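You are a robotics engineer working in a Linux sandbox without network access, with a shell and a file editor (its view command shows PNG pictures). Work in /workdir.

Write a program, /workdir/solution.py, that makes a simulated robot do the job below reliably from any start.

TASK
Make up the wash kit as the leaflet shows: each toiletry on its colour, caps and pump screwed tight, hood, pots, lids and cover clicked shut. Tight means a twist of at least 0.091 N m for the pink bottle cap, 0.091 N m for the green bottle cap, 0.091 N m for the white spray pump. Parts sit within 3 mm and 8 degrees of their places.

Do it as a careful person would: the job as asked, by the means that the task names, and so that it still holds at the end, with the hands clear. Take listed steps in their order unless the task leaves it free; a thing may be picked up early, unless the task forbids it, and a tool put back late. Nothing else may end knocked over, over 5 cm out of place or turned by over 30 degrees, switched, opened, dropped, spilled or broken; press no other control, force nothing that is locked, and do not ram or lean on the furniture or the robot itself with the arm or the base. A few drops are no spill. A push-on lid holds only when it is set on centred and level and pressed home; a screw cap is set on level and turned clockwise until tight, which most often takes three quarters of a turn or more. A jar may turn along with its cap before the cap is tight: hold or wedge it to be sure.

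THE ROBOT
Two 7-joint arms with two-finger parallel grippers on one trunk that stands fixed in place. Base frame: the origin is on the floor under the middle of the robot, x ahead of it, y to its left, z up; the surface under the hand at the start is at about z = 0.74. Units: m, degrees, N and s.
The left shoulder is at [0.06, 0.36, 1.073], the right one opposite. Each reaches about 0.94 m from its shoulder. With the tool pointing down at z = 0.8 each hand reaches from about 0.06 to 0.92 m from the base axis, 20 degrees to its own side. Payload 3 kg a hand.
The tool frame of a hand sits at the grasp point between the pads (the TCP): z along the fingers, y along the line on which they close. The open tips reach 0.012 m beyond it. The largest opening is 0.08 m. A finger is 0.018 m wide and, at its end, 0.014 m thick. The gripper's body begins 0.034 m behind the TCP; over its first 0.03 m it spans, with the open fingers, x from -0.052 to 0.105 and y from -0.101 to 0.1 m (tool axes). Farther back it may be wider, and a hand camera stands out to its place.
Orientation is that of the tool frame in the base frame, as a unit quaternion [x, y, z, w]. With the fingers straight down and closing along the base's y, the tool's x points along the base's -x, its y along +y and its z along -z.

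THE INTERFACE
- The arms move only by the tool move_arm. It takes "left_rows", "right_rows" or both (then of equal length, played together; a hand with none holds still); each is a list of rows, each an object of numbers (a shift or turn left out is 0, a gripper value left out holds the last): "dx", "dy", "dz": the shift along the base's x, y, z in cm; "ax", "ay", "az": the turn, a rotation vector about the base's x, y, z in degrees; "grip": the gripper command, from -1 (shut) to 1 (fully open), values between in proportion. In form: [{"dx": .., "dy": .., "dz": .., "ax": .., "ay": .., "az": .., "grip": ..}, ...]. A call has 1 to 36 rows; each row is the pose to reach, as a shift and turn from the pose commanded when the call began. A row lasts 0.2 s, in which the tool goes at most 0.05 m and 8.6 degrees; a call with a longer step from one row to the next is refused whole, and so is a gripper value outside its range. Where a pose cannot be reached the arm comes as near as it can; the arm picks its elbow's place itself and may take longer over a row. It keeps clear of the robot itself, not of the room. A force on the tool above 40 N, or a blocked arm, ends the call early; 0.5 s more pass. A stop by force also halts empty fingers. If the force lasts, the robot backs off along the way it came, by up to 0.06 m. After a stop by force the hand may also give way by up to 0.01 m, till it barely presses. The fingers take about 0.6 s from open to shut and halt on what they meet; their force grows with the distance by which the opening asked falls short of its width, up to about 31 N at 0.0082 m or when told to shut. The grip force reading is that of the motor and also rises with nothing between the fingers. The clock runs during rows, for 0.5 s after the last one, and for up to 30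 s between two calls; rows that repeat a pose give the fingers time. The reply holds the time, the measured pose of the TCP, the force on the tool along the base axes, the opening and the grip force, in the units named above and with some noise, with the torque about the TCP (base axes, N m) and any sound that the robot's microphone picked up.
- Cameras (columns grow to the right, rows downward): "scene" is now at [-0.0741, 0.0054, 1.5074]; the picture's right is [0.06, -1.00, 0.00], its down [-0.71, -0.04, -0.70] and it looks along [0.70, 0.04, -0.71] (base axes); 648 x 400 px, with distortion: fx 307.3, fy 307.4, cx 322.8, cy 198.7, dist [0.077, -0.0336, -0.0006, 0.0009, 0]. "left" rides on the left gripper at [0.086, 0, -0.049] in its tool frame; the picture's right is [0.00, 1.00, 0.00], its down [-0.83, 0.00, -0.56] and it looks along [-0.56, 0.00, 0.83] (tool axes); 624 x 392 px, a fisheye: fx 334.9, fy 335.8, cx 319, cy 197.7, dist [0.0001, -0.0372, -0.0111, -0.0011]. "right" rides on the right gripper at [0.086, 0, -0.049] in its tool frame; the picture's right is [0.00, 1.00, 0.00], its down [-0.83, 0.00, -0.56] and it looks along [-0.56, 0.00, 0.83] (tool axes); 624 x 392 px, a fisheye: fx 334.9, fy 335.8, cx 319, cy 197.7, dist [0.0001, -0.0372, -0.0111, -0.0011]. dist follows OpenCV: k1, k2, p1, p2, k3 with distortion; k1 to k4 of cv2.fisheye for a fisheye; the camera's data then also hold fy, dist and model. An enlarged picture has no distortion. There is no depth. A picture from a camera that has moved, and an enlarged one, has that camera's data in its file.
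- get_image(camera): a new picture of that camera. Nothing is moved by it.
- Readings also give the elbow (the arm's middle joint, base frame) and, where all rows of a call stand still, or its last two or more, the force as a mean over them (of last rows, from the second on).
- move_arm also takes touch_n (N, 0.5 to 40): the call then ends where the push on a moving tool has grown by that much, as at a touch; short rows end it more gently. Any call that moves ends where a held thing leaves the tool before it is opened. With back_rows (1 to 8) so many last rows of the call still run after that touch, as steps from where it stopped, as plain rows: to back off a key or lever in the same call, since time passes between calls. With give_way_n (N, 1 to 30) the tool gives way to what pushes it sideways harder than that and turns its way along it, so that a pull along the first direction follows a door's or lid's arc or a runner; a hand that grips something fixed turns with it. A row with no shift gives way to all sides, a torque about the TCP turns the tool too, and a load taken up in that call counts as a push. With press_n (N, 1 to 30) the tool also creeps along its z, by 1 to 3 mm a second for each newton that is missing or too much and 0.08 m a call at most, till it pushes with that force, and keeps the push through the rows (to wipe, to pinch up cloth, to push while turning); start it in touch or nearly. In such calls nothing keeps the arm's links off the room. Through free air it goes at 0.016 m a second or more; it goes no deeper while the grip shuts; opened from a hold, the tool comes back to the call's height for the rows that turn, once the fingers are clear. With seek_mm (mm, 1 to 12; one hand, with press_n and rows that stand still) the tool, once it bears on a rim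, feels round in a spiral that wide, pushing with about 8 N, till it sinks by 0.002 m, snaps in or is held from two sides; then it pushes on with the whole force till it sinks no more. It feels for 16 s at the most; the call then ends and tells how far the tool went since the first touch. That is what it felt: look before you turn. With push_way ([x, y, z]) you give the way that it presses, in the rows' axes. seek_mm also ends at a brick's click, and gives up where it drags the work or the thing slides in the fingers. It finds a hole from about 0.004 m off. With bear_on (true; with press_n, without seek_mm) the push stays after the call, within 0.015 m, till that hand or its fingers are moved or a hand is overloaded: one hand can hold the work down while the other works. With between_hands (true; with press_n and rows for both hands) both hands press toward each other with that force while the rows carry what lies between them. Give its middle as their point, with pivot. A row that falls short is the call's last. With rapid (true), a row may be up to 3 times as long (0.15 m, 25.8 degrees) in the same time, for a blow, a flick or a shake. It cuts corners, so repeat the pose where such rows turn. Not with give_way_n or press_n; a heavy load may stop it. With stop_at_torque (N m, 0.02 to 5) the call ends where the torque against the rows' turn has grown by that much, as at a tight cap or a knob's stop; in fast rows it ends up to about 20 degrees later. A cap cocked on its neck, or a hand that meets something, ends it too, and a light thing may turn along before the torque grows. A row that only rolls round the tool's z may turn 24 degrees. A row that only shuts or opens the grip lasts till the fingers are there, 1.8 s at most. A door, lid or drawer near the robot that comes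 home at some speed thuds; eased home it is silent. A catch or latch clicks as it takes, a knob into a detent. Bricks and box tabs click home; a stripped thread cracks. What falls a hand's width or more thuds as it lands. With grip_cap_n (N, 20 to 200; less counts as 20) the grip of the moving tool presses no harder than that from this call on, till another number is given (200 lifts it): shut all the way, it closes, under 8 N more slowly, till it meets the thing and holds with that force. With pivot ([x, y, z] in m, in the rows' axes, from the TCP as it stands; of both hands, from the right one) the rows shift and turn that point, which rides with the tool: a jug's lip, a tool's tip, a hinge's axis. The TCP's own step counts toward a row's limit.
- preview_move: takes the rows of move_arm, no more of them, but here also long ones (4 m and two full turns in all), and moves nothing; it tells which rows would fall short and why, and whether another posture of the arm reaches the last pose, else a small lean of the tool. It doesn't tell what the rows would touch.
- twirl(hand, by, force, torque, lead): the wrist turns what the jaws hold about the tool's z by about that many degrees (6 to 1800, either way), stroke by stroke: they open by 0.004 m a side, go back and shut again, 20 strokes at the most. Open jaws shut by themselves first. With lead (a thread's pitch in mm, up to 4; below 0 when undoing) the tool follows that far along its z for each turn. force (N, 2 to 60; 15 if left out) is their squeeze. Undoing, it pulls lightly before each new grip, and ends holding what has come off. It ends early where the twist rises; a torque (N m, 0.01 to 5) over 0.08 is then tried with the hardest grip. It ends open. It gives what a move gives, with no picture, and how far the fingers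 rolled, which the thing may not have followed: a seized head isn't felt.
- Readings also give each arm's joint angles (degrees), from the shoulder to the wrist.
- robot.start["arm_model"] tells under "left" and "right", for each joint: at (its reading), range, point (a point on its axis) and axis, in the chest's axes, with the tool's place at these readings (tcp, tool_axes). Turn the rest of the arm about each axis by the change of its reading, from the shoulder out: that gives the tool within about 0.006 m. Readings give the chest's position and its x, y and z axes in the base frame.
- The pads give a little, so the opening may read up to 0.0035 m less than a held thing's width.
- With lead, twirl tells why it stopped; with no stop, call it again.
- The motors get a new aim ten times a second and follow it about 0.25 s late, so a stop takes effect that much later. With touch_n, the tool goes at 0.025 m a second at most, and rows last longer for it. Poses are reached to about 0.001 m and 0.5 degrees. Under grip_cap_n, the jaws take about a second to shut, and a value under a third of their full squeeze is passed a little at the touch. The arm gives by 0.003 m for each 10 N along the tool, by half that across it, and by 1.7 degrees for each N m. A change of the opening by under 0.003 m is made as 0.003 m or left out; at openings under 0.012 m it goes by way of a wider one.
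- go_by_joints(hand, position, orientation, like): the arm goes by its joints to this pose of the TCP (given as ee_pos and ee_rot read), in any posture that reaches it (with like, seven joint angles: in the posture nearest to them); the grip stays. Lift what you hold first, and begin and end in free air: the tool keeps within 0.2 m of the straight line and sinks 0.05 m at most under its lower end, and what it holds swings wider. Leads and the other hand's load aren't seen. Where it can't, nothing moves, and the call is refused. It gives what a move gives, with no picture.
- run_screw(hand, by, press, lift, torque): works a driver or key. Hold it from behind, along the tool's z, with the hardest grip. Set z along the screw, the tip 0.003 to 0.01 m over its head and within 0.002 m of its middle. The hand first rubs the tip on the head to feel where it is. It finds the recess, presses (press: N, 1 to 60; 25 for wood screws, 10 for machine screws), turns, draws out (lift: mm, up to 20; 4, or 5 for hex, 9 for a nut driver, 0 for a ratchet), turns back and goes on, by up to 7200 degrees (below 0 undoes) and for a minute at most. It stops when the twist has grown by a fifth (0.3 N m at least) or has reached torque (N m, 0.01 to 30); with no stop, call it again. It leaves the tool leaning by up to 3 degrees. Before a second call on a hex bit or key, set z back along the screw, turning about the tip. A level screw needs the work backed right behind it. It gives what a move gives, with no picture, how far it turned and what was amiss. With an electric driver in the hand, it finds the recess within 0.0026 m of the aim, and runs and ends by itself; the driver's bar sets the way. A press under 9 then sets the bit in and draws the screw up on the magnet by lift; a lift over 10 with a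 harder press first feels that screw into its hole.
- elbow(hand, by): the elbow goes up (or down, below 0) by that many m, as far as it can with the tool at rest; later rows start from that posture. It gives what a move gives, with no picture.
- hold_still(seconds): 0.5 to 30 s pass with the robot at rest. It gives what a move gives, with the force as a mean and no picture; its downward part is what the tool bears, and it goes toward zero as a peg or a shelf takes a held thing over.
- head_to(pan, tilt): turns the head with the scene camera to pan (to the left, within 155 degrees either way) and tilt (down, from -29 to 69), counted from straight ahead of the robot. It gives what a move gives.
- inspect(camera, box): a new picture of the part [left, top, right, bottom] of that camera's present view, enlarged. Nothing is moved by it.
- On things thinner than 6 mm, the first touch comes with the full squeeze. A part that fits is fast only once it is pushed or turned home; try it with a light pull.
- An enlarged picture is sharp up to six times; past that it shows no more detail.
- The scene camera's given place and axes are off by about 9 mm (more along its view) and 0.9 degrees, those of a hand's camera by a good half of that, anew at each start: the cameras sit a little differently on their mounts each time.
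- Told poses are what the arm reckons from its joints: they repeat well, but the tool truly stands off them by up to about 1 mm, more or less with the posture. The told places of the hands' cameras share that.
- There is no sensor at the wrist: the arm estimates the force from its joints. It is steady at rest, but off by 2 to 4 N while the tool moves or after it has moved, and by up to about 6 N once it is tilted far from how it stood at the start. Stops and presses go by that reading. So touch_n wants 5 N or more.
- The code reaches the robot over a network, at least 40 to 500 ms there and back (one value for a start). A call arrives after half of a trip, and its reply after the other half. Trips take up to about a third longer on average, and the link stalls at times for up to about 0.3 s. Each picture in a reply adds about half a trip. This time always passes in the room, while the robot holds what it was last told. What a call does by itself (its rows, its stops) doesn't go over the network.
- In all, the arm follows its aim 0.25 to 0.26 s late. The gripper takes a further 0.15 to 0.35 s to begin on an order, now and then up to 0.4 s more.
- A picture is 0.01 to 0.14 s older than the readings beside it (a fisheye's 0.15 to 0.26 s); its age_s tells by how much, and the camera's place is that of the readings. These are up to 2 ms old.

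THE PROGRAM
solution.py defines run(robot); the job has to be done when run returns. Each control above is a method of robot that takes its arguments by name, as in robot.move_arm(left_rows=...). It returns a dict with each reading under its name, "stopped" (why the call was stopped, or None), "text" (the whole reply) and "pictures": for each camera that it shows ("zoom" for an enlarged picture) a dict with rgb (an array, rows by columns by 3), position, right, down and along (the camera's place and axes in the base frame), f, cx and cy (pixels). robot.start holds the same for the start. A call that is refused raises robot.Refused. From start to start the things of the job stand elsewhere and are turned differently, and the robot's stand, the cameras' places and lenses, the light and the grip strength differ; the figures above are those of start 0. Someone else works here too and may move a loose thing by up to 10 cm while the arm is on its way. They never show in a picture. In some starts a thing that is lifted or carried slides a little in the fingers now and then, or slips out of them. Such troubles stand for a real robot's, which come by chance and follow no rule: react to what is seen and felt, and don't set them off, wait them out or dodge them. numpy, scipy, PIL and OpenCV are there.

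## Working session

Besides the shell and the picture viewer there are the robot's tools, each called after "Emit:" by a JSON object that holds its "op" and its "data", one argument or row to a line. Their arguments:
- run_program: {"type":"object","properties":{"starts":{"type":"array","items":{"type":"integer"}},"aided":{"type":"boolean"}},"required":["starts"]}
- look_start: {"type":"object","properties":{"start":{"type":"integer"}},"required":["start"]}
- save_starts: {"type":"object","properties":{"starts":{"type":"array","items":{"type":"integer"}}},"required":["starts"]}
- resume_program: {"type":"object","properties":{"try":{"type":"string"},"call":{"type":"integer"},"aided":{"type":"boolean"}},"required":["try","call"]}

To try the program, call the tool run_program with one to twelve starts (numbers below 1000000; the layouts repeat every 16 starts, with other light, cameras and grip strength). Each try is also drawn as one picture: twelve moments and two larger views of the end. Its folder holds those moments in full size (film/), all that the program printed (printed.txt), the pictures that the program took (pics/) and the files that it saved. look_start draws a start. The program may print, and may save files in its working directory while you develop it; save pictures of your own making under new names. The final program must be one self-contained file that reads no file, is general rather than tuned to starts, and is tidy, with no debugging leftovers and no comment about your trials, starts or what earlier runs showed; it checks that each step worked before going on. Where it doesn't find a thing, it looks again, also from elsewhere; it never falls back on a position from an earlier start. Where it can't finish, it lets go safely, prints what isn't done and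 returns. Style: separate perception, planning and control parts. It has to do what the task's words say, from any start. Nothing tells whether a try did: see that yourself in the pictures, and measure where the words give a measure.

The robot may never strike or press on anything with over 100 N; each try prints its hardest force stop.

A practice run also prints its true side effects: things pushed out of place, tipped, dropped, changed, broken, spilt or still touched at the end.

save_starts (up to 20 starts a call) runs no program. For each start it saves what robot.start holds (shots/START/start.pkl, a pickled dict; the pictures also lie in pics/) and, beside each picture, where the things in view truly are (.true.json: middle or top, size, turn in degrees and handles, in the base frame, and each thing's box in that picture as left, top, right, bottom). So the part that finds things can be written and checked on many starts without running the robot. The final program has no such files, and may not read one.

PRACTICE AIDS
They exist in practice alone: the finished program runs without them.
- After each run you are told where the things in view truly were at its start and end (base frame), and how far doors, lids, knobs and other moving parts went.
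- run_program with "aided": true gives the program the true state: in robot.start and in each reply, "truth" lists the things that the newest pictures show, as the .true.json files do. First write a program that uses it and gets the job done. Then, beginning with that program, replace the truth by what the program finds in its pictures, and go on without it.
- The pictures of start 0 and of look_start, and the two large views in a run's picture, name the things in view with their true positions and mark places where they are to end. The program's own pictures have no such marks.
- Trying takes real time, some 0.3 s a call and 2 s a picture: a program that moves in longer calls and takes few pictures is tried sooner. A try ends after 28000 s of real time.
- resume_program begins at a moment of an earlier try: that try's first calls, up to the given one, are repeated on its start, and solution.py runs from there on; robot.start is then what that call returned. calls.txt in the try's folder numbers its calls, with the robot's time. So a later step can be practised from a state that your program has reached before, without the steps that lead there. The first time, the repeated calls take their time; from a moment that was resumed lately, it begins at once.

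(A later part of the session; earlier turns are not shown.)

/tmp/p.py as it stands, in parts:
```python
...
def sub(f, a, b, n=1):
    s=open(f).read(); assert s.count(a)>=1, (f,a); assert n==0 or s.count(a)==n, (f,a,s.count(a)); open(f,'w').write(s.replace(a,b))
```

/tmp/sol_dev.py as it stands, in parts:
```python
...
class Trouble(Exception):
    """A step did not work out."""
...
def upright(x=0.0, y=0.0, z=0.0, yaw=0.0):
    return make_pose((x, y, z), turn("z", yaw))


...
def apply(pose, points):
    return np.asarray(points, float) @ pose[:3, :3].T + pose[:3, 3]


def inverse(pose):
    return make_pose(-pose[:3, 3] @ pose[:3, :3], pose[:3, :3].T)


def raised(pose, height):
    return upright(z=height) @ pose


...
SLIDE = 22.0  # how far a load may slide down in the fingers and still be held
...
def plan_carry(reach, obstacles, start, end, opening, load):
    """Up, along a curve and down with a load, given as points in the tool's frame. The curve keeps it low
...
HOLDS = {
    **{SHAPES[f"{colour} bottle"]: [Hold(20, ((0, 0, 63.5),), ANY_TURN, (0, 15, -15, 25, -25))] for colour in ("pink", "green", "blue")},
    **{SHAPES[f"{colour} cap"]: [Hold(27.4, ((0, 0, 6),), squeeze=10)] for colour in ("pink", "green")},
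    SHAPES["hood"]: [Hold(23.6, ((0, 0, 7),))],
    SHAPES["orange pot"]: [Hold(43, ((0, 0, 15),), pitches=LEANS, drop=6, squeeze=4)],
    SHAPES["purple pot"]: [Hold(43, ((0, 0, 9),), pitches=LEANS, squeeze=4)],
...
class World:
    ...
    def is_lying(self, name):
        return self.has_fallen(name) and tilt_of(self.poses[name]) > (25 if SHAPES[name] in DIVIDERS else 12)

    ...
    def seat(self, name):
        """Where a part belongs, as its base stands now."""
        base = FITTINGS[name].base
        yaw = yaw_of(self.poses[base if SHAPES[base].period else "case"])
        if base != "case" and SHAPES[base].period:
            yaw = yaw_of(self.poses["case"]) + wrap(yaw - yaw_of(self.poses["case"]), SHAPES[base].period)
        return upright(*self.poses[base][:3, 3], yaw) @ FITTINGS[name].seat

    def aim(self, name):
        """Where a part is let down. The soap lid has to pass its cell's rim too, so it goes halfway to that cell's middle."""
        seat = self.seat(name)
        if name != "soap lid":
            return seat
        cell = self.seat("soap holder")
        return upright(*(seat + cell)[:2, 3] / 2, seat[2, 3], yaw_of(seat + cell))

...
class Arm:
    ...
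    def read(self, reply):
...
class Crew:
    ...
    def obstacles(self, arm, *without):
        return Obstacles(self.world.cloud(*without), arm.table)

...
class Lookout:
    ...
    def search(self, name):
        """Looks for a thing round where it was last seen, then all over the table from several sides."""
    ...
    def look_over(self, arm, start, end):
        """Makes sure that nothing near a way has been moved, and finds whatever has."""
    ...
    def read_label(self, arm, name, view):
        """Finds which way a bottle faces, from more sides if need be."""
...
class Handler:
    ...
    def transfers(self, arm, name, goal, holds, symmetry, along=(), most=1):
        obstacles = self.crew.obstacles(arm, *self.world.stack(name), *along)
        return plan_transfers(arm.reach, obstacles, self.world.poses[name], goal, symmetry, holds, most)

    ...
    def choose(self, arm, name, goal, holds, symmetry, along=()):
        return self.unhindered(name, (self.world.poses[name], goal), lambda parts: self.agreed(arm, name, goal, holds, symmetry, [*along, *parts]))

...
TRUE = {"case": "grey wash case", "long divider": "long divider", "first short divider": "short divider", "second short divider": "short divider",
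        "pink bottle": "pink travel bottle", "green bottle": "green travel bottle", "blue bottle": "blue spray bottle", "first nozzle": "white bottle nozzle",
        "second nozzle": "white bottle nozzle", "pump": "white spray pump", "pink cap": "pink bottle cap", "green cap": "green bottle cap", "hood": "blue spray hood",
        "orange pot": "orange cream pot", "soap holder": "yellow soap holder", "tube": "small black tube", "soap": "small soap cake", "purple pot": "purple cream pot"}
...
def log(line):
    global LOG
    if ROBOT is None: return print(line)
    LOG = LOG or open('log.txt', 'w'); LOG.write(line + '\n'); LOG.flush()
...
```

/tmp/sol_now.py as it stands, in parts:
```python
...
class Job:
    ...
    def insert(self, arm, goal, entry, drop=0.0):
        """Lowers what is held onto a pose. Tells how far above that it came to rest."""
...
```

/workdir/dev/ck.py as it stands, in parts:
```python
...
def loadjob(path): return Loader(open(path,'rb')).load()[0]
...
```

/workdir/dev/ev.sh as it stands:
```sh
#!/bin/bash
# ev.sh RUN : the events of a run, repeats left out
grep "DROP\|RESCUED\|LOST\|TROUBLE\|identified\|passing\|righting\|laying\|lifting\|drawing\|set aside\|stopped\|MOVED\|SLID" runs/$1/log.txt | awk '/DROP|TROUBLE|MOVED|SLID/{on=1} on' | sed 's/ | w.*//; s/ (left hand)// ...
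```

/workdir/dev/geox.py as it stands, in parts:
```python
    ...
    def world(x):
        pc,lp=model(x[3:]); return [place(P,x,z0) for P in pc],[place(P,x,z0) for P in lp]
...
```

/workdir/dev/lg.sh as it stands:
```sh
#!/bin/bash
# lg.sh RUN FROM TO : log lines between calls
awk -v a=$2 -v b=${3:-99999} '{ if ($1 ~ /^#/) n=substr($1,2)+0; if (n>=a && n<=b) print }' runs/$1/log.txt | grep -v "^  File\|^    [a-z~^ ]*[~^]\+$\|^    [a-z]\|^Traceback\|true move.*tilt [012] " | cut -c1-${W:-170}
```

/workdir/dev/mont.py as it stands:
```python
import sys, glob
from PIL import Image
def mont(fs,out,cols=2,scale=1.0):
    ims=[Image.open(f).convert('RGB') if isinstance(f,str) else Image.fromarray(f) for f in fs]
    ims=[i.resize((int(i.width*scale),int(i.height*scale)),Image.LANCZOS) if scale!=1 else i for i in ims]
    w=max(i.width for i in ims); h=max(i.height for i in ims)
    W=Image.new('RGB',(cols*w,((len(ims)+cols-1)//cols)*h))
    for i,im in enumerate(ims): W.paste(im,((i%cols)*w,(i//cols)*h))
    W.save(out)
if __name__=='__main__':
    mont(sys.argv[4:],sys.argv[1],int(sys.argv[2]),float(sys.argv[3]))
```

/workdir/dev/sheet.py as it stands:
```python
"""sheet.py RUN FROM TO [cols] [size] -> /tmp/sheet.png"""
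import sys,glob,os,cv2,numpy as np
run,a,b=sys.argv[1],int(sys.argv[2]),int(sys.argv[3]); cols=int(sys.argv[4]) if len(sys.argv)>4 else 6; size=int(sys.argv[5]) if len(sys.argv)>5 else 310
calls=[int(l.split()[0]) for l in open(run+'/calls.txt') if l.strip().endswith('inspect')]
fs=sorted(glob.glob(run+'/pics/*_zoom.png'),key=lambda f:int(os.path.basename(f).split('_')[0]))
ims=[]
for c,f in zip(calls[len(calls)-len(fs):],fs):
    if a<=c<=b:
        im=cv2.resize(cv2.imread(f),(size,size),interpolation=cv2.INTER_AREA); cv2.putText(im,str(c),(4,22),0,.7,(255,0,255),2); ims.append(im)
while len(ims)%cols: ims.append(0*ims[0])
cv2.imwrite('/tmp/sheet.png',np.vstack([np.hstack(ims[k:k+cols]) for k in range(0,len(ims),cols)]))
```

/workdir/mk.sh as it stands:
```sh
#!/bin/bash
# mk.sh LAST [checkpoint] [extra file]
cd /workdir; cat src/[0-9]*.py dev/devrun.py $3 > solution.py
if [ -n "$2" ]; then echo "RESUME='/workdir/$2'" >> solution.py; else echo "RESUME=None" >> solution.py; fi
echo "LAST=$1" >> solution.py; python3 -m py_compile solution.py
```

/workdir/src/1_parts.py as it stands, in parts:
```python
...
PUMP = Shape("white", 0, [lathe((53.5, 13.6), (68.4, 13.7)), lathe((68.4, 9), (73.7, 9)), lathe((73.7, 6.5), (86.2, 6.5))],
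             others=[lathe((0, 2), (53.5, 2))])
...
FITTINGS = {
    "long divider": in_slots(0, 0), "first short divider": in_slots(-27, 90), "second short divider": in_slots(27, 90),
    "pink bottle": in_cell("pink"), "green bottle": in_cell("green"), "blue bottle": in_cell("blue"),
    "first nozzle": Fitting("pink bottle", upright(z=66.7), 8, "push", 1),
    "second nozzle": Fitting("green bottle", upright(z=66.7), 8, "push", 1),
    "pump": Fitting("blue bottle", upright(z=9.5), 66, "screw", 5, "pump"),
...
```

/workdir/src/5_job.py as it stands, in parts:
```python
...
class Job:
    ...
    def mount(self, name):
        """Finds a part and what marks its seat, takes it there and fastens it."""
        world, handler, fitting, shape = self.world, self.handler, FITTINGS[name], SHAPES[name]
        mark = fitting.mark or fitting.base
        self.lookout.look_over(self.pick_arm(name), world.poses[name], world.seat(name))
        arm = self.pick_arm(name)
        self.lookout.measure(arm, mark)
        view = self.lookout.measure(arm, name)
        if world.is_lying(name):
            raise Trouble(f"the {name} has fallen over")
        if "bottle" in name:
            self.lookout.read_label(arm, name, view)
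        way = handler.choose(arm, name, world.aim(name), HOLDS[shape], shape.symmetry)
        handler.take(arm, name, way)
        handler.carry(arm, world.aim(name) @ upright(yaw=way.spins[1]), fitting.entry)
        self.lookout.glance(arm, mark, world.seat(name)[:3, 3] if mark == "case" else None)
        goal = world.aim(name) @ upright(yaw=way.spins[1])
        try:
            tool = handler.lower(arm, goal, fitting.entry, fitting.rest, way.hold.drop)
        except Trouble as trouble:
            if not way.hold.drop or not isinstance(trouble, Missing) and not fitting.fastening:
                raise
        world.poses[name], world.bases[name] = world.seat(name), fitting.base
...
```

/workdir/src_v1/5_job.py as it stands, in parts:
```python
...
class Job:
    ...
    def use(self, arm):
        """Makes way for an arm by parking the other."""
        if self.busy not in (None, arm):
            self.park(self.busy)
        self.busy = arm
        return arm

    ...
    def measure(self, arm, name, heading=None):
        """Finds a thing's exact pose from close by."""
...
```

```bash
cd /workdir; cat dev/ck.py; for s in 134 148 150 153; do grep -A4 "in hand pump" runs/060_start$s/log.txt | head -5 | cut -c1-170; done; grep "identified hood\|identified stand\|identified pink cap\|identified green cap" runs/060_start141/log.txt | head -4; cat > /tmp/pp.py <<'E'
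import sys; sys.path.insert(0,'/workdir/dev')
from ck import *
E
```

```text
import sys, glob, pickle, json
sys.path.insert(0,'/workdir/dev')
src=''.join(open(f).read() for f in sorted(glob.glob('/workdir/src/[0-9]*.py')))+open('/workdir/dev/devrun.py').read()
open('/tmp/sol_dev.py','w').write(src); sys.path.insert(0,'/tmp')
from sol_dev import *
from mont import mont
from PIL import Image
def loadjob(path): return Loader(open(path,'rb')).load()[0]
def load(f):
    f=f.replace('.png','')
    p=json.load(open(f+'.json')); p={k:(np.array(v) if isinstance(v,list) else v) for k,v in p.items()}; p['rgb']=np.array(Image.open(f+'.png').convert('RGB')); return p
def draw(view,sight,im=None):
    im=view.picture['rgb'].copy() if im is None else im
    if sight is not None and sight.edges is not None:
        e=sight.edges; m=abs(e.misfit(view,sight.pose))<max(.4,1.6/view.scale(sight.pose[:3,3]))
        for q,ok,s in zip(view.project(apply(sight.pose,e.points)),m,e.strength): cv2.circle(im,tuple(np.rint(q).astype(int)),2,(0,255,255) if ok and s>.5 else (255,0,0),-1)
    return im
import re, os
def pic(run, call):
    calls=[int(l.split()[0]) for l in open(run+'/calls.txt') if l.strip().endswith('inspect')]
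    fs=sorted(glob.glob(run+'/pics/*_zoom.json'),key=lambda f:int(os.path.basename(f).split('_')[0]))
    return load(fs[calls[len(calls)-len(fs):].index(call)].replace('.json',''))
def saws(run, name):
    out=[]; side='left'
    for l in open(run+'/log.txt'):
        m=re.match(r'#(\d+) +saw (.*?) \((\S+) (\S+) (\S+) y(\S+)\) (\S+)',l)
        if m and name in m[2]: out.append((int(m[1]),m[2],upright(*map(float,m.groups()[2:6])),float(m[7])))
    return out
#321   in hand pump 0.89 [-0.2 -0.1 -0.3] [0.1 -0.1 0.0]
      true move white spray pump [683.0 -364.0 795.0] -> [682.0 -287.0 766.0] tilt 68 yaw -116.0
      stopped #322 stopped in row 12 (right hand): the held thing left the tool; the commanded pose is now the measured one
#322 TROUBLE the pump is not where it was | w17.9 f[-1.4 0.0 -0.7] 
      true move white spray pump [682.0 -287.0 766.0] -> [659.0 -167.0 753.0] tilt 90 yaw -5.0
#328   in hand pump 0.96 [-0.1 -0.3 -0.0] [0.1 -0.1 0.0]
      true move white spray pump [701.0 -358.0 795.0] -> [659.0 -96.0 762.0] tilt 112 yaw 40.0
      stopped #329 stopped in row 22 (right hand): the held thing left the tool; the commanded pose is now the measured one
#329 TROUBLE the pump is not where it was | w17.6 f[-0.8 -0.2 0.6] 
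#332   search pump
#373   in hand pump 0.83 [0.7 0.0 0.1] [0.0 -0.1 0.0]
      true move white spray pump [684.0 -365.0 795.0] -> [702.0 -54.0 887.0] tilt 1 yaw -91.0
#375   carried pump 0.78
#376   saw blue bottle (700.7 -53.2 744.0 y-90.5) 0.85 moved [-0.3 -0.5 0.0] -0.00 ERR [-0.3 0.8] -1
      true move white spray pump [702.0 -54.0 887.0] -> [702.0 -54.0 866.0] tilt 1 yaw -91.0
#295   in hand pump 0.88 [0.3 -0.2 -0.3] [0.0 -0.0 0.0]
      true move white spray pump [726.0 -405.0 795.0] -> [730.0 -122.0 765.0] tilt 98 yaw 0.0
      stopped #296 stopped in row 21 (right hand): the held thing left the tool; the commanded pose is now the measured one
#296 TROUBLE the pump is not where it was | w17.5 f[0.9 -1.9 -1.4] 
      true move white spray pump [730.0 -122.0 765.0] -> [743.0 -109.0 762.0] tilt 112 yaw 89.0
#54   identified stand (691.8 -283.1 739.3 y-96.3) 0.90 None
#54   identified pink cap (602.7 -247.2 739.3 y-90.0) 0.92 None ERR [-0.3 0.8] 
#54   identified green cap (580.6 -150.1 739.3 y-90.0) 0.94 None ERR [-0.4 -0.1] 
#54   identified hood (547.8 -293.0 739.3 y-90.0) 0.83 None
```

```bash
cd /workdir; python3 dev/sheet.py runs/060_start141 321 336 3 400; ls runs/060_start141/film | head -20
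```

```text
00_0s.png
01_39s.png
02_82s.png
03_184s.png
04_261s.png
05_370s.png
06_517s.png
07_718s.png
08_956s.png
09_1198s.png
10_1404s.png
11_1577s.png
```

```bash
cd /workdir; W=170 dev/lg.sh 060_start139 95 168 | grep -v "saw \|over \[\|urged\|carried\|still" | head -50; cat > /tmp/pp.py <<'E'
import sys; sys.path.insert(0,'/workdir/dev')
from ck import *
for s in (134,141,148,150,153,146,147):
    job=loadjob(f'/workdir/runs/060_start{s}/ck05.pkl'); w=job.world; arm=job.crew.right
    for n in ('first nozzle','second nozzle'): w.poses[n]=w.seat(n); w.bases[n]=FITTINGS[n].base
    way=job.handler.transfers(arm,'pump',w.aim('pump'),HOLDS[PUMP],0)[0][1]
    src=w.poses['pump']@upright(yaw=way.spins[0]); goal=w.aim('pump')@upright(yaw=way.spins[1])
    load_=apply(inverse(way.grasp),PUMP.points)
    a,line,b=plan_carry(arm.reach,job.crew.obstacles(arm,'pump'),src@way.grasp,raised(goal,66+SLIDE+2)@way.grasp,27,load_)
    pts=np.array([t[:3,3] for t in line]); pts[:,2]-=69+arm.table
    print(s, ' '.join('(%d %d %d)'%tuple(p) for p in pts[::6]))
E
python3 /tmp/pp.py
```

```text
#96   plan second short divider left 2.13 take [-110.6 -15.0 0.0] put [-110.6 -15.0 0.0] at [-0.3 0.0 22.9] drop 0.00
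      POSTURE #97 left [6.0 65.0 0.0 58.0 -18.0 55.0 -94.0] elbow [378.9 326.0 1131.9]
#101   took second short divider error [-0.1 0.4 0.0] 33.40 j[-18  54 -94] m[696  49  54  18] | w3.5 f[0.1 1.8 0.2] 
      POSTURE #102 left [6.0 50.0 -3.0 89.0 -20.0 38.0 -91.0] elbow [355.0 332.8 1210.1]
== step 1 done; resume ck02 at call 103; t 234 cpu 3
#105   look over
#110   plan long divider left 1.90 take [-110.4 -15.0 0.0] put [-97.1 -15.0 0.0] at [-0.3 0.0 22.9] drop 0.00
      POSTURE #111 left [4.0 63.0 3.0 61.0 -21.0 54.0 -92.0] elbow [377.8 333.0 1141.0]
#115   took long divider error [0.1 0.1 0.6] 32.80 j[-22  52 -92] m[691  48  52  18] | w3.2 f[0.5 0.8 -0.5] 
#116   in hand long divider 1.00 [0.2 -0.3 0.0] [0.1 -0.0 0.1]
      true move green travel bottle [714.0 119.0 778.0] -> [627.0 154.0 760.0] tilt 90 yaw 144.0
      POSTURE #117 left [31.0 51.0 4.0 79.0 -19.0 58.0 -53.0] elbow [314.1 204.1 1207.0]
      true move long divider [670.0 0.0 798.0] -> [670.0 1.0 783.0] tilt 4 yaw -98.0
      true move long divider [670.0 1.0 783.0] -> [670.0 -1.0 769.0] tilt 4 yaw -97.0
#121   lowered [0.2 -1.5 16.1] [0.2 0.1 -0.2] | w3.2 f[0.9 0.1 1.8] touch
      TRUE SLIDE long divider [0.2 -0.4 0.3] tilt 6
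      true move long divider [669.0 -2.0 771.0] -> [670.0 1.0 784.0] tilt 9 yaw -97.0
      true move long divider [670.0 1.0 784.0] -> [670.0 0.0 765.0] tilt 8 yaw -97.0
#129   lowered [-0.4 -0.9 11.5] [0.1 -0.1 0.1] | w3.2 f[-0.4 1.2 2.0] touch
      TRUE SLIDE long divider [1.1 -0.7 0.3] tilt 8
      true move long divider [669.0 0.0 770.0] -> [671.0 1.0 784.0] tilt 12 yaw -97.0
      true move long divider [671.0 2.0 784.0] -> [671.0 0.0 765.0] tilt 8 yaw -97.0
#135   lowered [-0.2 -0.4 11.2] [-0.0 0.1 0.1] | w3.2 f[0.2 -0.2 -0.1] touch
      TRUE SLIDE long divider [0.6 -0.8 -0.6] tilt 8
      true move long divider [671.0 0.0 769.0] -> [668.0 1.0 785.0] tilt 12 yaw -97.0
      true move long divider [669.0 1.0 784.0] -> [669.0 0.0 764.0] tilt 8 yaw -97.0
#142   lowered [0.2 -0.5 11.0] [0.1 -0.1 0.2] | w3.2 f[-1.1 0.0 0.7] touch
      TRUE SLIDE long divider [0.4 -1.1 -0.4] tilt 8
      true move long divider [668.0 0.0 769.0] -> [670.0 2.0 785.0] tilt 12 yaw -97.0
      true move long divider [670.0 3.0 784.0] -> [670.0 1.0 764.0] tilt 8 yaw -97.0
#148   lowered [0.4 -0.9 11.0] [0.0 0.0 0.1] | w3.2 f[0.1 0.6 -0.3] touch
      TRUE SLIDE long divider [0.4 -1.1 -0.5] tilt 8
      true move long divider [669.0 1.0 768.0] -> [670.0 0.0 784.0] tilt 12 yaw -97.0
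      true move long divider [670.0 0.0 784.0] -> [670.0 -1.0 764.0] tilt 8 yaw -97.0
#153   lowered [0.1 -0.6 10.8] [0.0 -0.1 -0.0] | w3.2 f[0.9 2.0 0.9] touch
      TRUE SLIDE long divider [0.4 -0.8 -0.3] tilt 8
#156 TROUBLE the long divider does not go in | w3.2 f[0.7 1.5 0.1] 
      true move long divider [670.0 -1.0 769.0] -> [842.0 315.0 793.0] tilt 8 yaw -111.0
      POSTURE #157 left [4.0 62.0 3.0 62.0 -22.0 54.0 -93.0] elbow [377.1 334.0 1147.8]
      true move long divider [843.0 315.0 793.0] -> [843.0 315.0 763.0] tilt 3 yaw -111.0
      POSTURE #165 left [18.0 29.0 -2.0 80.0 4.0 83.0 16.0] elbow [274.0 293.0 1309.9]
#166   look over
#166   MOVED green bottle
#168   search green bottle
134 (683 -364 97) (684 -359 91) (685 -343 91) (687 -317 63) (688 -285 34) (689 -248 34) (691 -209 34) (692 -169 27) (693 -132 37) (694 -100 84) (696 -75 105) (697 -58 105) (698 -54 105)
141 (684 -349 97) (685 -345 91) (686 -329 91) (687 -303 64) (688 -271 34) (689 -234 34) (690 -194 34) (691 -156 27) (691 -120 54) (692 -89 99) (693 -67 105) (694 -54 105)
148 (700 -358 97) (651 -330 38) (619 -299 27) (602 -265 27) (597 -230 27) (601 -195 27) (613 -161 27) (630 -130 27) (649 -102 50) (667 -79 93) (683 -63 105) (693 -53 105)
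150 (683 -363 96) (684 -359 90) (686 -342 90) (687 -317 63) (689 -285 33) (690 -248 33) (692 -208 33) (693 -169 27) (695 -132 31) (696 -100 79) (698 -75 104) (699 -58 104) (700 -53 104)
153 (726 -404 97) (700 -379 75) (680 -356 29) (664 -335 27) (651 -314 27) (643 -294 27) (638 -274 27) (636 -252 27) (638 -229 27) (642 -204 27) (649 -177 49) (659 -146 49) (670 -111 67) (684 -72 105)
146 (685 -335 97) (661 -309 75) (647 -283 31) (641 -258 27) (641 -232 27) (646 -206 27) (654 -181 27) (665 -155 27) (676 -130 32) (686 -104 73) (693 -78 105) (697 -53 105)
147 (689 -363 97) (690 -358 91) (691 -342 91) (691 -318 64) (692 -286 34) (692 -250 34) (693 -211 34) (693 -172 49) (694 -136 49) (694 -103 79) (695 -77 106) (696 -60 106) (696 -53 106)
```

```bash
cd /workdir; grep -n -B2 -A1 "true move green travel" runs/060_start139/log.txt | head -12 | cut -c1-170; W=170 dev/lg.sh 060_start139 104 109; for s in 134 152; do grep -n -B3 -A1 "true move \(green\|pink\) travel" runs/060_start$s/log.txt | head -6 | cut -c1-170; done
```

```text
93-#105     still soap lid 0.87
94-#107   saw case (670.0 -0.2 739.6 y-97.1) 1.00 moved [-0.0 -0.2 0.1] -0.12 ERR [1.0 -0.2] -0
95:      true move green travel bottle [664.0 173.0 777.0] -> [714.0 119.0 778.0] tilt 0 yaw -99.0
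96-#109   saw long divider (843.5 314.7 747.8 y-110.4) 0.97 moved [1.6 -1.2 0.2] 0.11 ERR [1.5 -0.3] -0
--
102-      true move grey wash case [669.0 0.0 752.0] -> [664.0 -13.0 752.0] tilt 0 yaw -97.0
103-      true move long divider [843.0 315.0 758.0] -> [670.0 0.0 798.0] tilt 0 yaw -97.0
104:      true move green travel bottle [714.0 119.0 778.0] -> [627.0 154.0 760.0] tilt 90 yaw 144.0
105-      POSTURE #117 left [31.0 51.0 4.0 79.0 -19.0 58.0 -53.0] elbow [314.1 204.1 1207.0]
--
336-#314   took orange pot error [0.2 -0.0 -0.4] 11.30 j[ 24  26 -25] m[482 -36  24   1] | w41.0 f[0.7 1.2 -0.8] 
337-#315   in hand orange pot 0.88 [0.4 -0.0 0.3] [0.1 0.1 0.0]
#105   look over
#105     still case 0.87
#105     still pink bottle 0.87
#105     still green bottle 0.79
#105     still blue bottle 0.78
#105     still soap holder 0.87
#105     still orange pot 0.87
#105     still soap 0.86
#105     still purple pot 0.87
#105     still soap lid 0.87
#107   saw case (670.0 -0.2 739.6 y-97.1) 1.00 moved [-0.0 -0.2 0.1] -0.12 ERR [1.0 -0.2] -0
#109   saw long divider (843.5 314.7 747.8 y-110.4) 0.97 moved [1.6 -1.2 0.2] 0.11 ERR [1.5 -0.3] -0
152-#155     still soap lid 0.87
153-#155     still second short divider 0.87
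154-#157   saw case (671.8 -1.3 740.0 y-90.0) 1.00 moved [-0.5 -0.5 0.2] 0.02 ERR [-0.2 -0.3] 0
155:      true move green travel bottle [690.0 219.0 777.0] -> [652.0 182.0 778.0] tilt 0 yaw -83.0
156-#159   saw second short divider (784.3 258.4 747.7 y-91.9) 0.97 moved [-0.1 -0.7 -0.1] -0.06 ERR [0.3 -0.6] 0
--
37-#54   identified green cap (565.5 -43.1 738.3 y-90.0) 0.94 None ERR [1.5 0.9] 
38-#54     option 0.87 0.87 (604.7 -331.5 738.3 y-90.0) 0.00 [None]
39-#54   identified hood (604.7 -331.5 738.3 y-90.0) 0.87 None
40:      true move pink travel bottle [576.0 60.0 777.0] -> [601.0 111.0 778.0] tilt 0 yaw -56.0
41-#56 touched left 800.80 738.20 (620.0 110.0 756.2 y0.0)
--
```

```bash
cd /workdir; cat dev/sheet.py; for s in 141 136; do wc -l runs/059_start$s/calls.txt; python3 - <<E
import re
L=[l.split() for l in open('runs/059_start$s/calls.txt')]
s=''.join({'move_arm':'m','inspect':'I','preview_move':'p','go_by_joints':'J'}.get(l[3],'?') for l in L)
for k in range(0,len(s),100): print(k+1, s[k:k+100])
E
done
```

```text
"""sheet.py RUN FROM TO [cols] [size] -> /tmp/sheet.png"""
import sys,glob,os,cv2,numpy as np
run,a,b=sys.argv[1],int(sys.argv[2]),int(sys.argv[3]); cols=int(sys.argv[4]) if len(sys.argv)>4 else 6; size=int(sys.argv[5]) if len(sys.argv)>5 else 310
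calls=[int(l.split()[0]) for l in open(run+'/calls.txt') if l.strip().endswith('inspect')]
fs=sorted(glob.glob(run+'/pics/*_zoom.png'),key=lambda f:int(os.path.basename(f).split('_')[0]))
ims=[]
for c,f in zip(calls[len(calls)-len(fs):],fs):
    if a<=c<=b:
        im=cv2.resize(cv2.imread(f),(size,size),interpolation=cv2.INTER_AREA); cv2.putText(im,str(c),(4,22),0,.7,(255,0,255),2); ims.append(im)
while len(ims)%cols: ims.append(0*ims[0])
cv2.imwrite('/tmp/sheet.png',np.vstack([np.hstack(ims[k:k+cols]) for k in range(0,len(ims),cols)]))
972 runs/059_start141/calls.txt
1 mmImImImImImImImImImImImImImmImImImImImImImImImImImImImmmmmmmmmIpmImmmmmmIppppppppmImIpmImmmImmmImIm
101 ImImImImImIpmmmmImmImmmmmImImImImIpmImmmImImmmmIpmImmmmmmImImIpmImmmImIImmmmmImImImImImImIpmImmmImII
201 mmmmImImImImImImIpmImmmmmImImIpmImmmImIImmmmImImImImImImIpmImmmImIImmmmmImImImIpmImmmImIImmmmImImImI
301 pmImmmImIImmmmImmImImIpmImmmImIImmmmmmmmmmImImImIpmImmmImmmImImImImImImIpmmmmImImmmmImImIpmmmmImImmm
401 mImImImImImIpmImmmImmmImImImImImImIpmImmmImIImmmmmmmmmmImImImIpmImmmImIImmmmmmmmmmmmmmmmmmmmmmmmmmmm
501 mmmmmmmmmmIpmImmmmmmmmImImImIpmImmmImIImmmmmmmmmmmmmmmmmmmmmmmmmmmmmmmmmmmmmmmmmmmIpmImmmmmmmmImImIm
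601 IpmImmmImIImmmmmmmmmmmmmmmmmmmmmmmmmmmmmmmmmmmmmmmmmIpmImmmmmmmImImImIpmImmmImIImmmmmmmmmIpmImmmmmmm
701 mImImImIpmImmmImIImmmmImImImIpmImmmImIImmmmImmImImIpmImmmImmIImmmmmmImImImIpmImmmImIImmmmmImImImIpmI
801 mmmImmIImmmmmmmmIpmmmmmmmmmIpmImmmmmmmmmmmImmImImIpmImmmImIImmmmmImIpmmmmmmmmmImImImIpmImmmImIImmmmm
901 mmmIpmmmmmmmmmIpmImmmmmmmmmImImImImImImImIpmImmmImIImmmmmmmmmmmmmmmImImm
934 runs/059_start136/calls.txt
1 mmImImImImImImImImImImImImImmImImImImImImImImImImImImImmmmmmmmmImIpmImmmImImmmmmmmmmImIpmImmmImImmmm
101 IpmImmmmmmIpmImmmmmmImImIpmImmmImIImmmmmmImImImImImImIpmImmmImIImmmmImImImImIpmImmmmmmImImIpmImmmImI
201 ImmmmmImImImImmImImImImImImImImImImIpmmmmImIImmmmmImImImImImImIpmImmmImIImmmmImmImImIpmImmmImmIImmmm
301 mmmmmImImImIpmImmmImmIImmmmImmImImIpmImmmImIImmmmmmmImImImIpmImmmImIImmmmmmmImImImIpmImmmImIImmmmmmm
401 mmmmmmmmmmmmmmmmmmmmmmmmmmmmmmmmmmmmmIpmImmmmmmmmmmmmImImImIpmImmmImIImmmmmmmmmmmmmmmmmmmmmmmmmmmmmm
501 mmmmmmmmmIpmImmmmmmmmmImImImIpmImmmImIImmmmmmmmmmmmmmmmmmmmmmmmmmmmmmmmmmmmmmmmmmmmmmmmmIpmImmmmmmmm
601 mmImImImIpmImmmImIImmmmmmmmmmImmImImIpmImmmImIImmmmmImImImIpmImmmImIImmmmImImImIpmImmmImIImmmmmImImI
701 mIpmImmmImIImmmmImImImIpmImmmImIImmmmmmmmmmmIpmmmmmmmmIpmImmmmmmmImmImImIpmImIpmImIpmImmmImImmmmmImI
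801 pmImmmImImmmmmImImIpmImmmImIImmmmImIpmmmmmmmmImImImIpmImmmImmIImmmmmmmmIpmmmmmmmmIpmImmmmmmmmmmImImI
901 mImImImImIpmImmmImIImmmmmmmmmImImm
```

```bash
cd /workdir; python3 dev/sheet.py runs/059_start141 340 432 8 220; cp /tmp/sheet.png /tmp/s1.png; python3 dev/sheet.py runs/059_start136 180 246 8 220; cp /tmp/sheet.png /tmp/s2.png
```

```text
(no output)
```

View /tmp/s1.png

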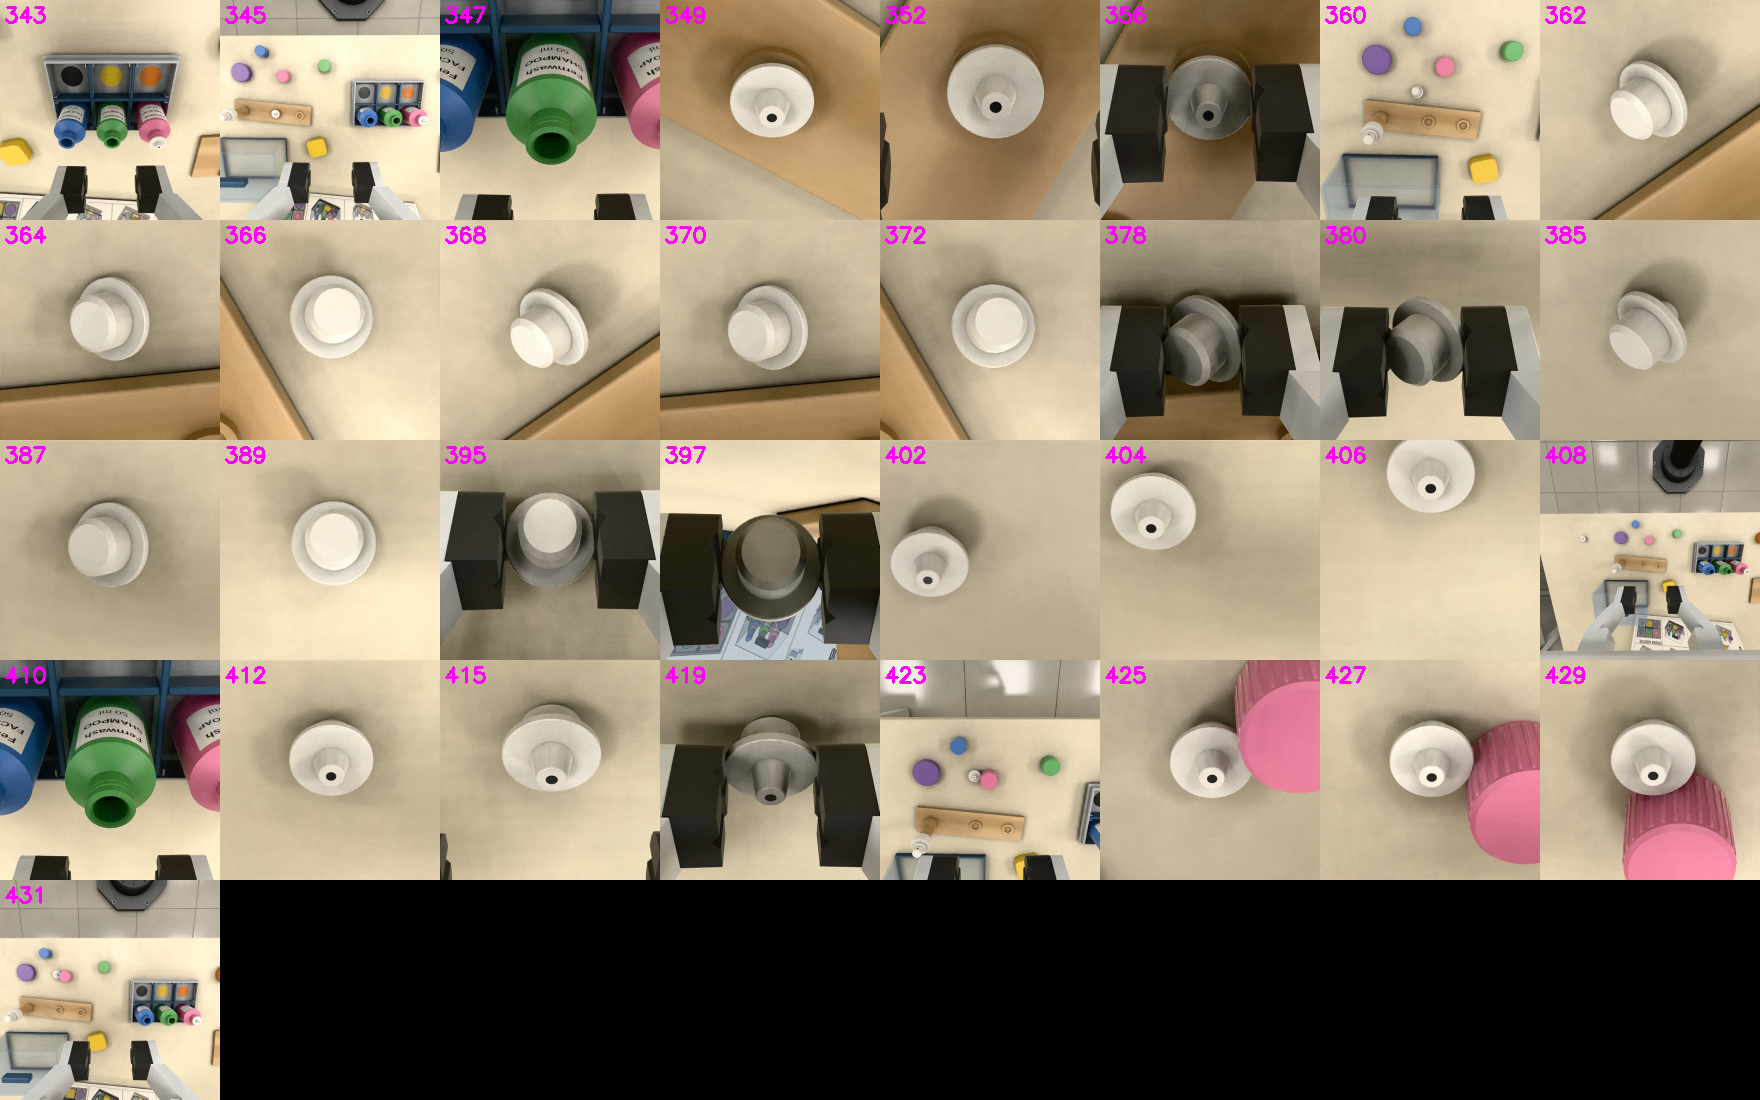

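View /tmp/s2.png

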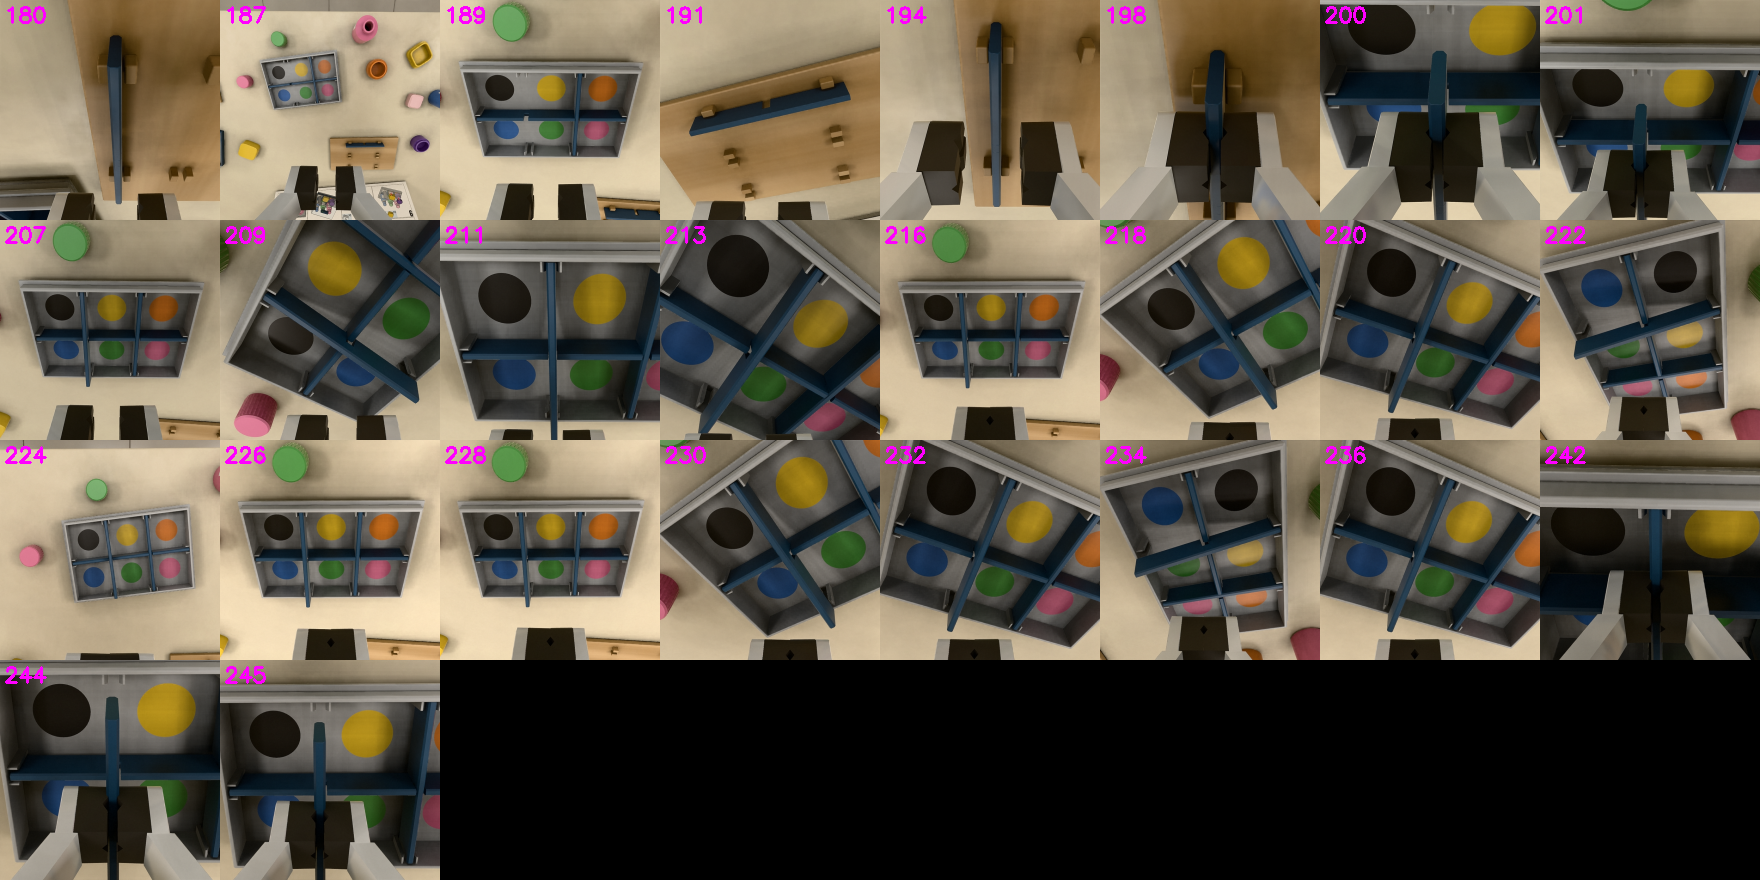

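```bash
cd /workdir; python3 - <<'E'
import glob,re
for f in sorted(glob.glob('runs/0[56][0-9]_start*/log.txt')):
    if not re.search(r'/(056|057|060)',f): continue
    L=open(f).read().split('\n')
    ev=[(k,l) for k,l in enumerate(L) if re.search(r'MOVED|is not where it was|met something|was stopped',l) and 'left the tool' not in L[k-1]]
    out=[]
    for k,l in ev[:4]:
        if any('DROP' in x for x in L[max(0,k-8):k]): continue
        out.append(re.sub(r' \| .*','',l).replace(' is not where it was',' miss').replace('TROUBLE the','').strip())
    if out: print(f[5:17],'; '.join(out)[:170])
E
```

```text
056_start102 #699  soap lid miss
056_start111 #101   MOVED pump; #420  second nozzle miss; #499  first nozzle miss
057_start112 #68  case miss; #705   MOVED soap
057_start113 #839  cover miss
057_start115 #667   MOVED soap
057_start116 #128   MOVED green bottle
057_start117 #725  right hand was stopped: stopped in row 7 (left hand): the force on the tool passed its limit at 45 N (the readings are from after the stop) (hand on the other arm);
057_start120 #708  right hand was stopped: stopped in row 15 (right hand): the force on the tool passed its limit at 48 N (the readings are from after the stop); the commanded pose is
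060_start134 #186   MOVED green bottle; #690  tube miss
060_start139 #166   MOVED green bottle; #695   MOVED soap
060_start141 #378  pump miss; #462  pump miss; #504  pump miss
060_start152 #58   MOVED pink bottle
```

```bash
cd /workdir; python3 - <<'E'
import sys; sys.path.insert(0,'dev')
from p import sub
sub('src/5_job.py','''        view = self.lookout.measure(arm, name)
        if world.is_lying(name):
            raise Trouble(f"the {name} has fallen over")
        if "bottle" in name:
            self.lookout.read_label(arm, name, view)
        way = handler.choose(arm, name, world.aim(name), HOLDS[shape], shape.symmetry)
''','''        view = self.lookout.measure(arm, name)
        if "bottle" in name and not world.is_lying(name):
            self.lookout.read_label(arm, name, view)
        self.lookout.look_over(arm, world.poses[name], world.seat(name))
        if world.is_lying(name):
            raise Trouble(f"the {name} has fallen over")
        way = handler.choose(self.crew.use(arm), name, world.aim(name), HOLDS[shape], shape.symmetry)
''')
E
grep -h "MOVED" runs/060_start*/log.txt | wc -l; grep -h " still " runs/060_start*/log.txt | awk '{print $NF}' | sort -n | head -30 | tr '\n' ' '; grep -h " still " runs/060_start*/log.txt | wc -l; grep -h "  saw .* ERR" runs/060_start14[6-9]/log.txt | grep -v "case" | python3 -c "
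import sys,re,numpy as np
v=[list(map(float,re.search(r'moved \[(\S+) (\S+) (\S+)\]',l).groups())) for l in sys.stdin]
v=np.linalg.norm(np.array(v)[:,:2],axis=1); print(len(v),np.percentile(v,[50,90,99]))"
```

```text
4
0.21 0.23 0.29 0.46 0.51 0.60 0.63 0.64 0.66 0.66 0.67 0.67 0.68 0.69 0.69 0.69 0.69 0.69 0.69 0.69 0.70 0.71 0.72 0.73 0.73 0.73 0.74 0.74 0.74 0.75 1198
301 [0.5        1.71172428 3.08058436]
```

```bash
cd /workdir; ./mk.sh 99 ""; cat > dev/all.sh <<'E'
#!/bin/bash
# all.sh NNN : troubles of all starts of a run
for d in /workdir/runs/$1_start*; do echo "=== $(basename $d) $(grep -h review $d/log.txt | awk '{printf "%s ", $NF}')"; W=${W:-130} /workdir/dev/ev.sh $(basename $d) | grep -v "identified\|TRUE SLIDE\|^$" | head -${N:-10}; done
E
chmod +x dev/all.sh
```

```text
(no output)
```

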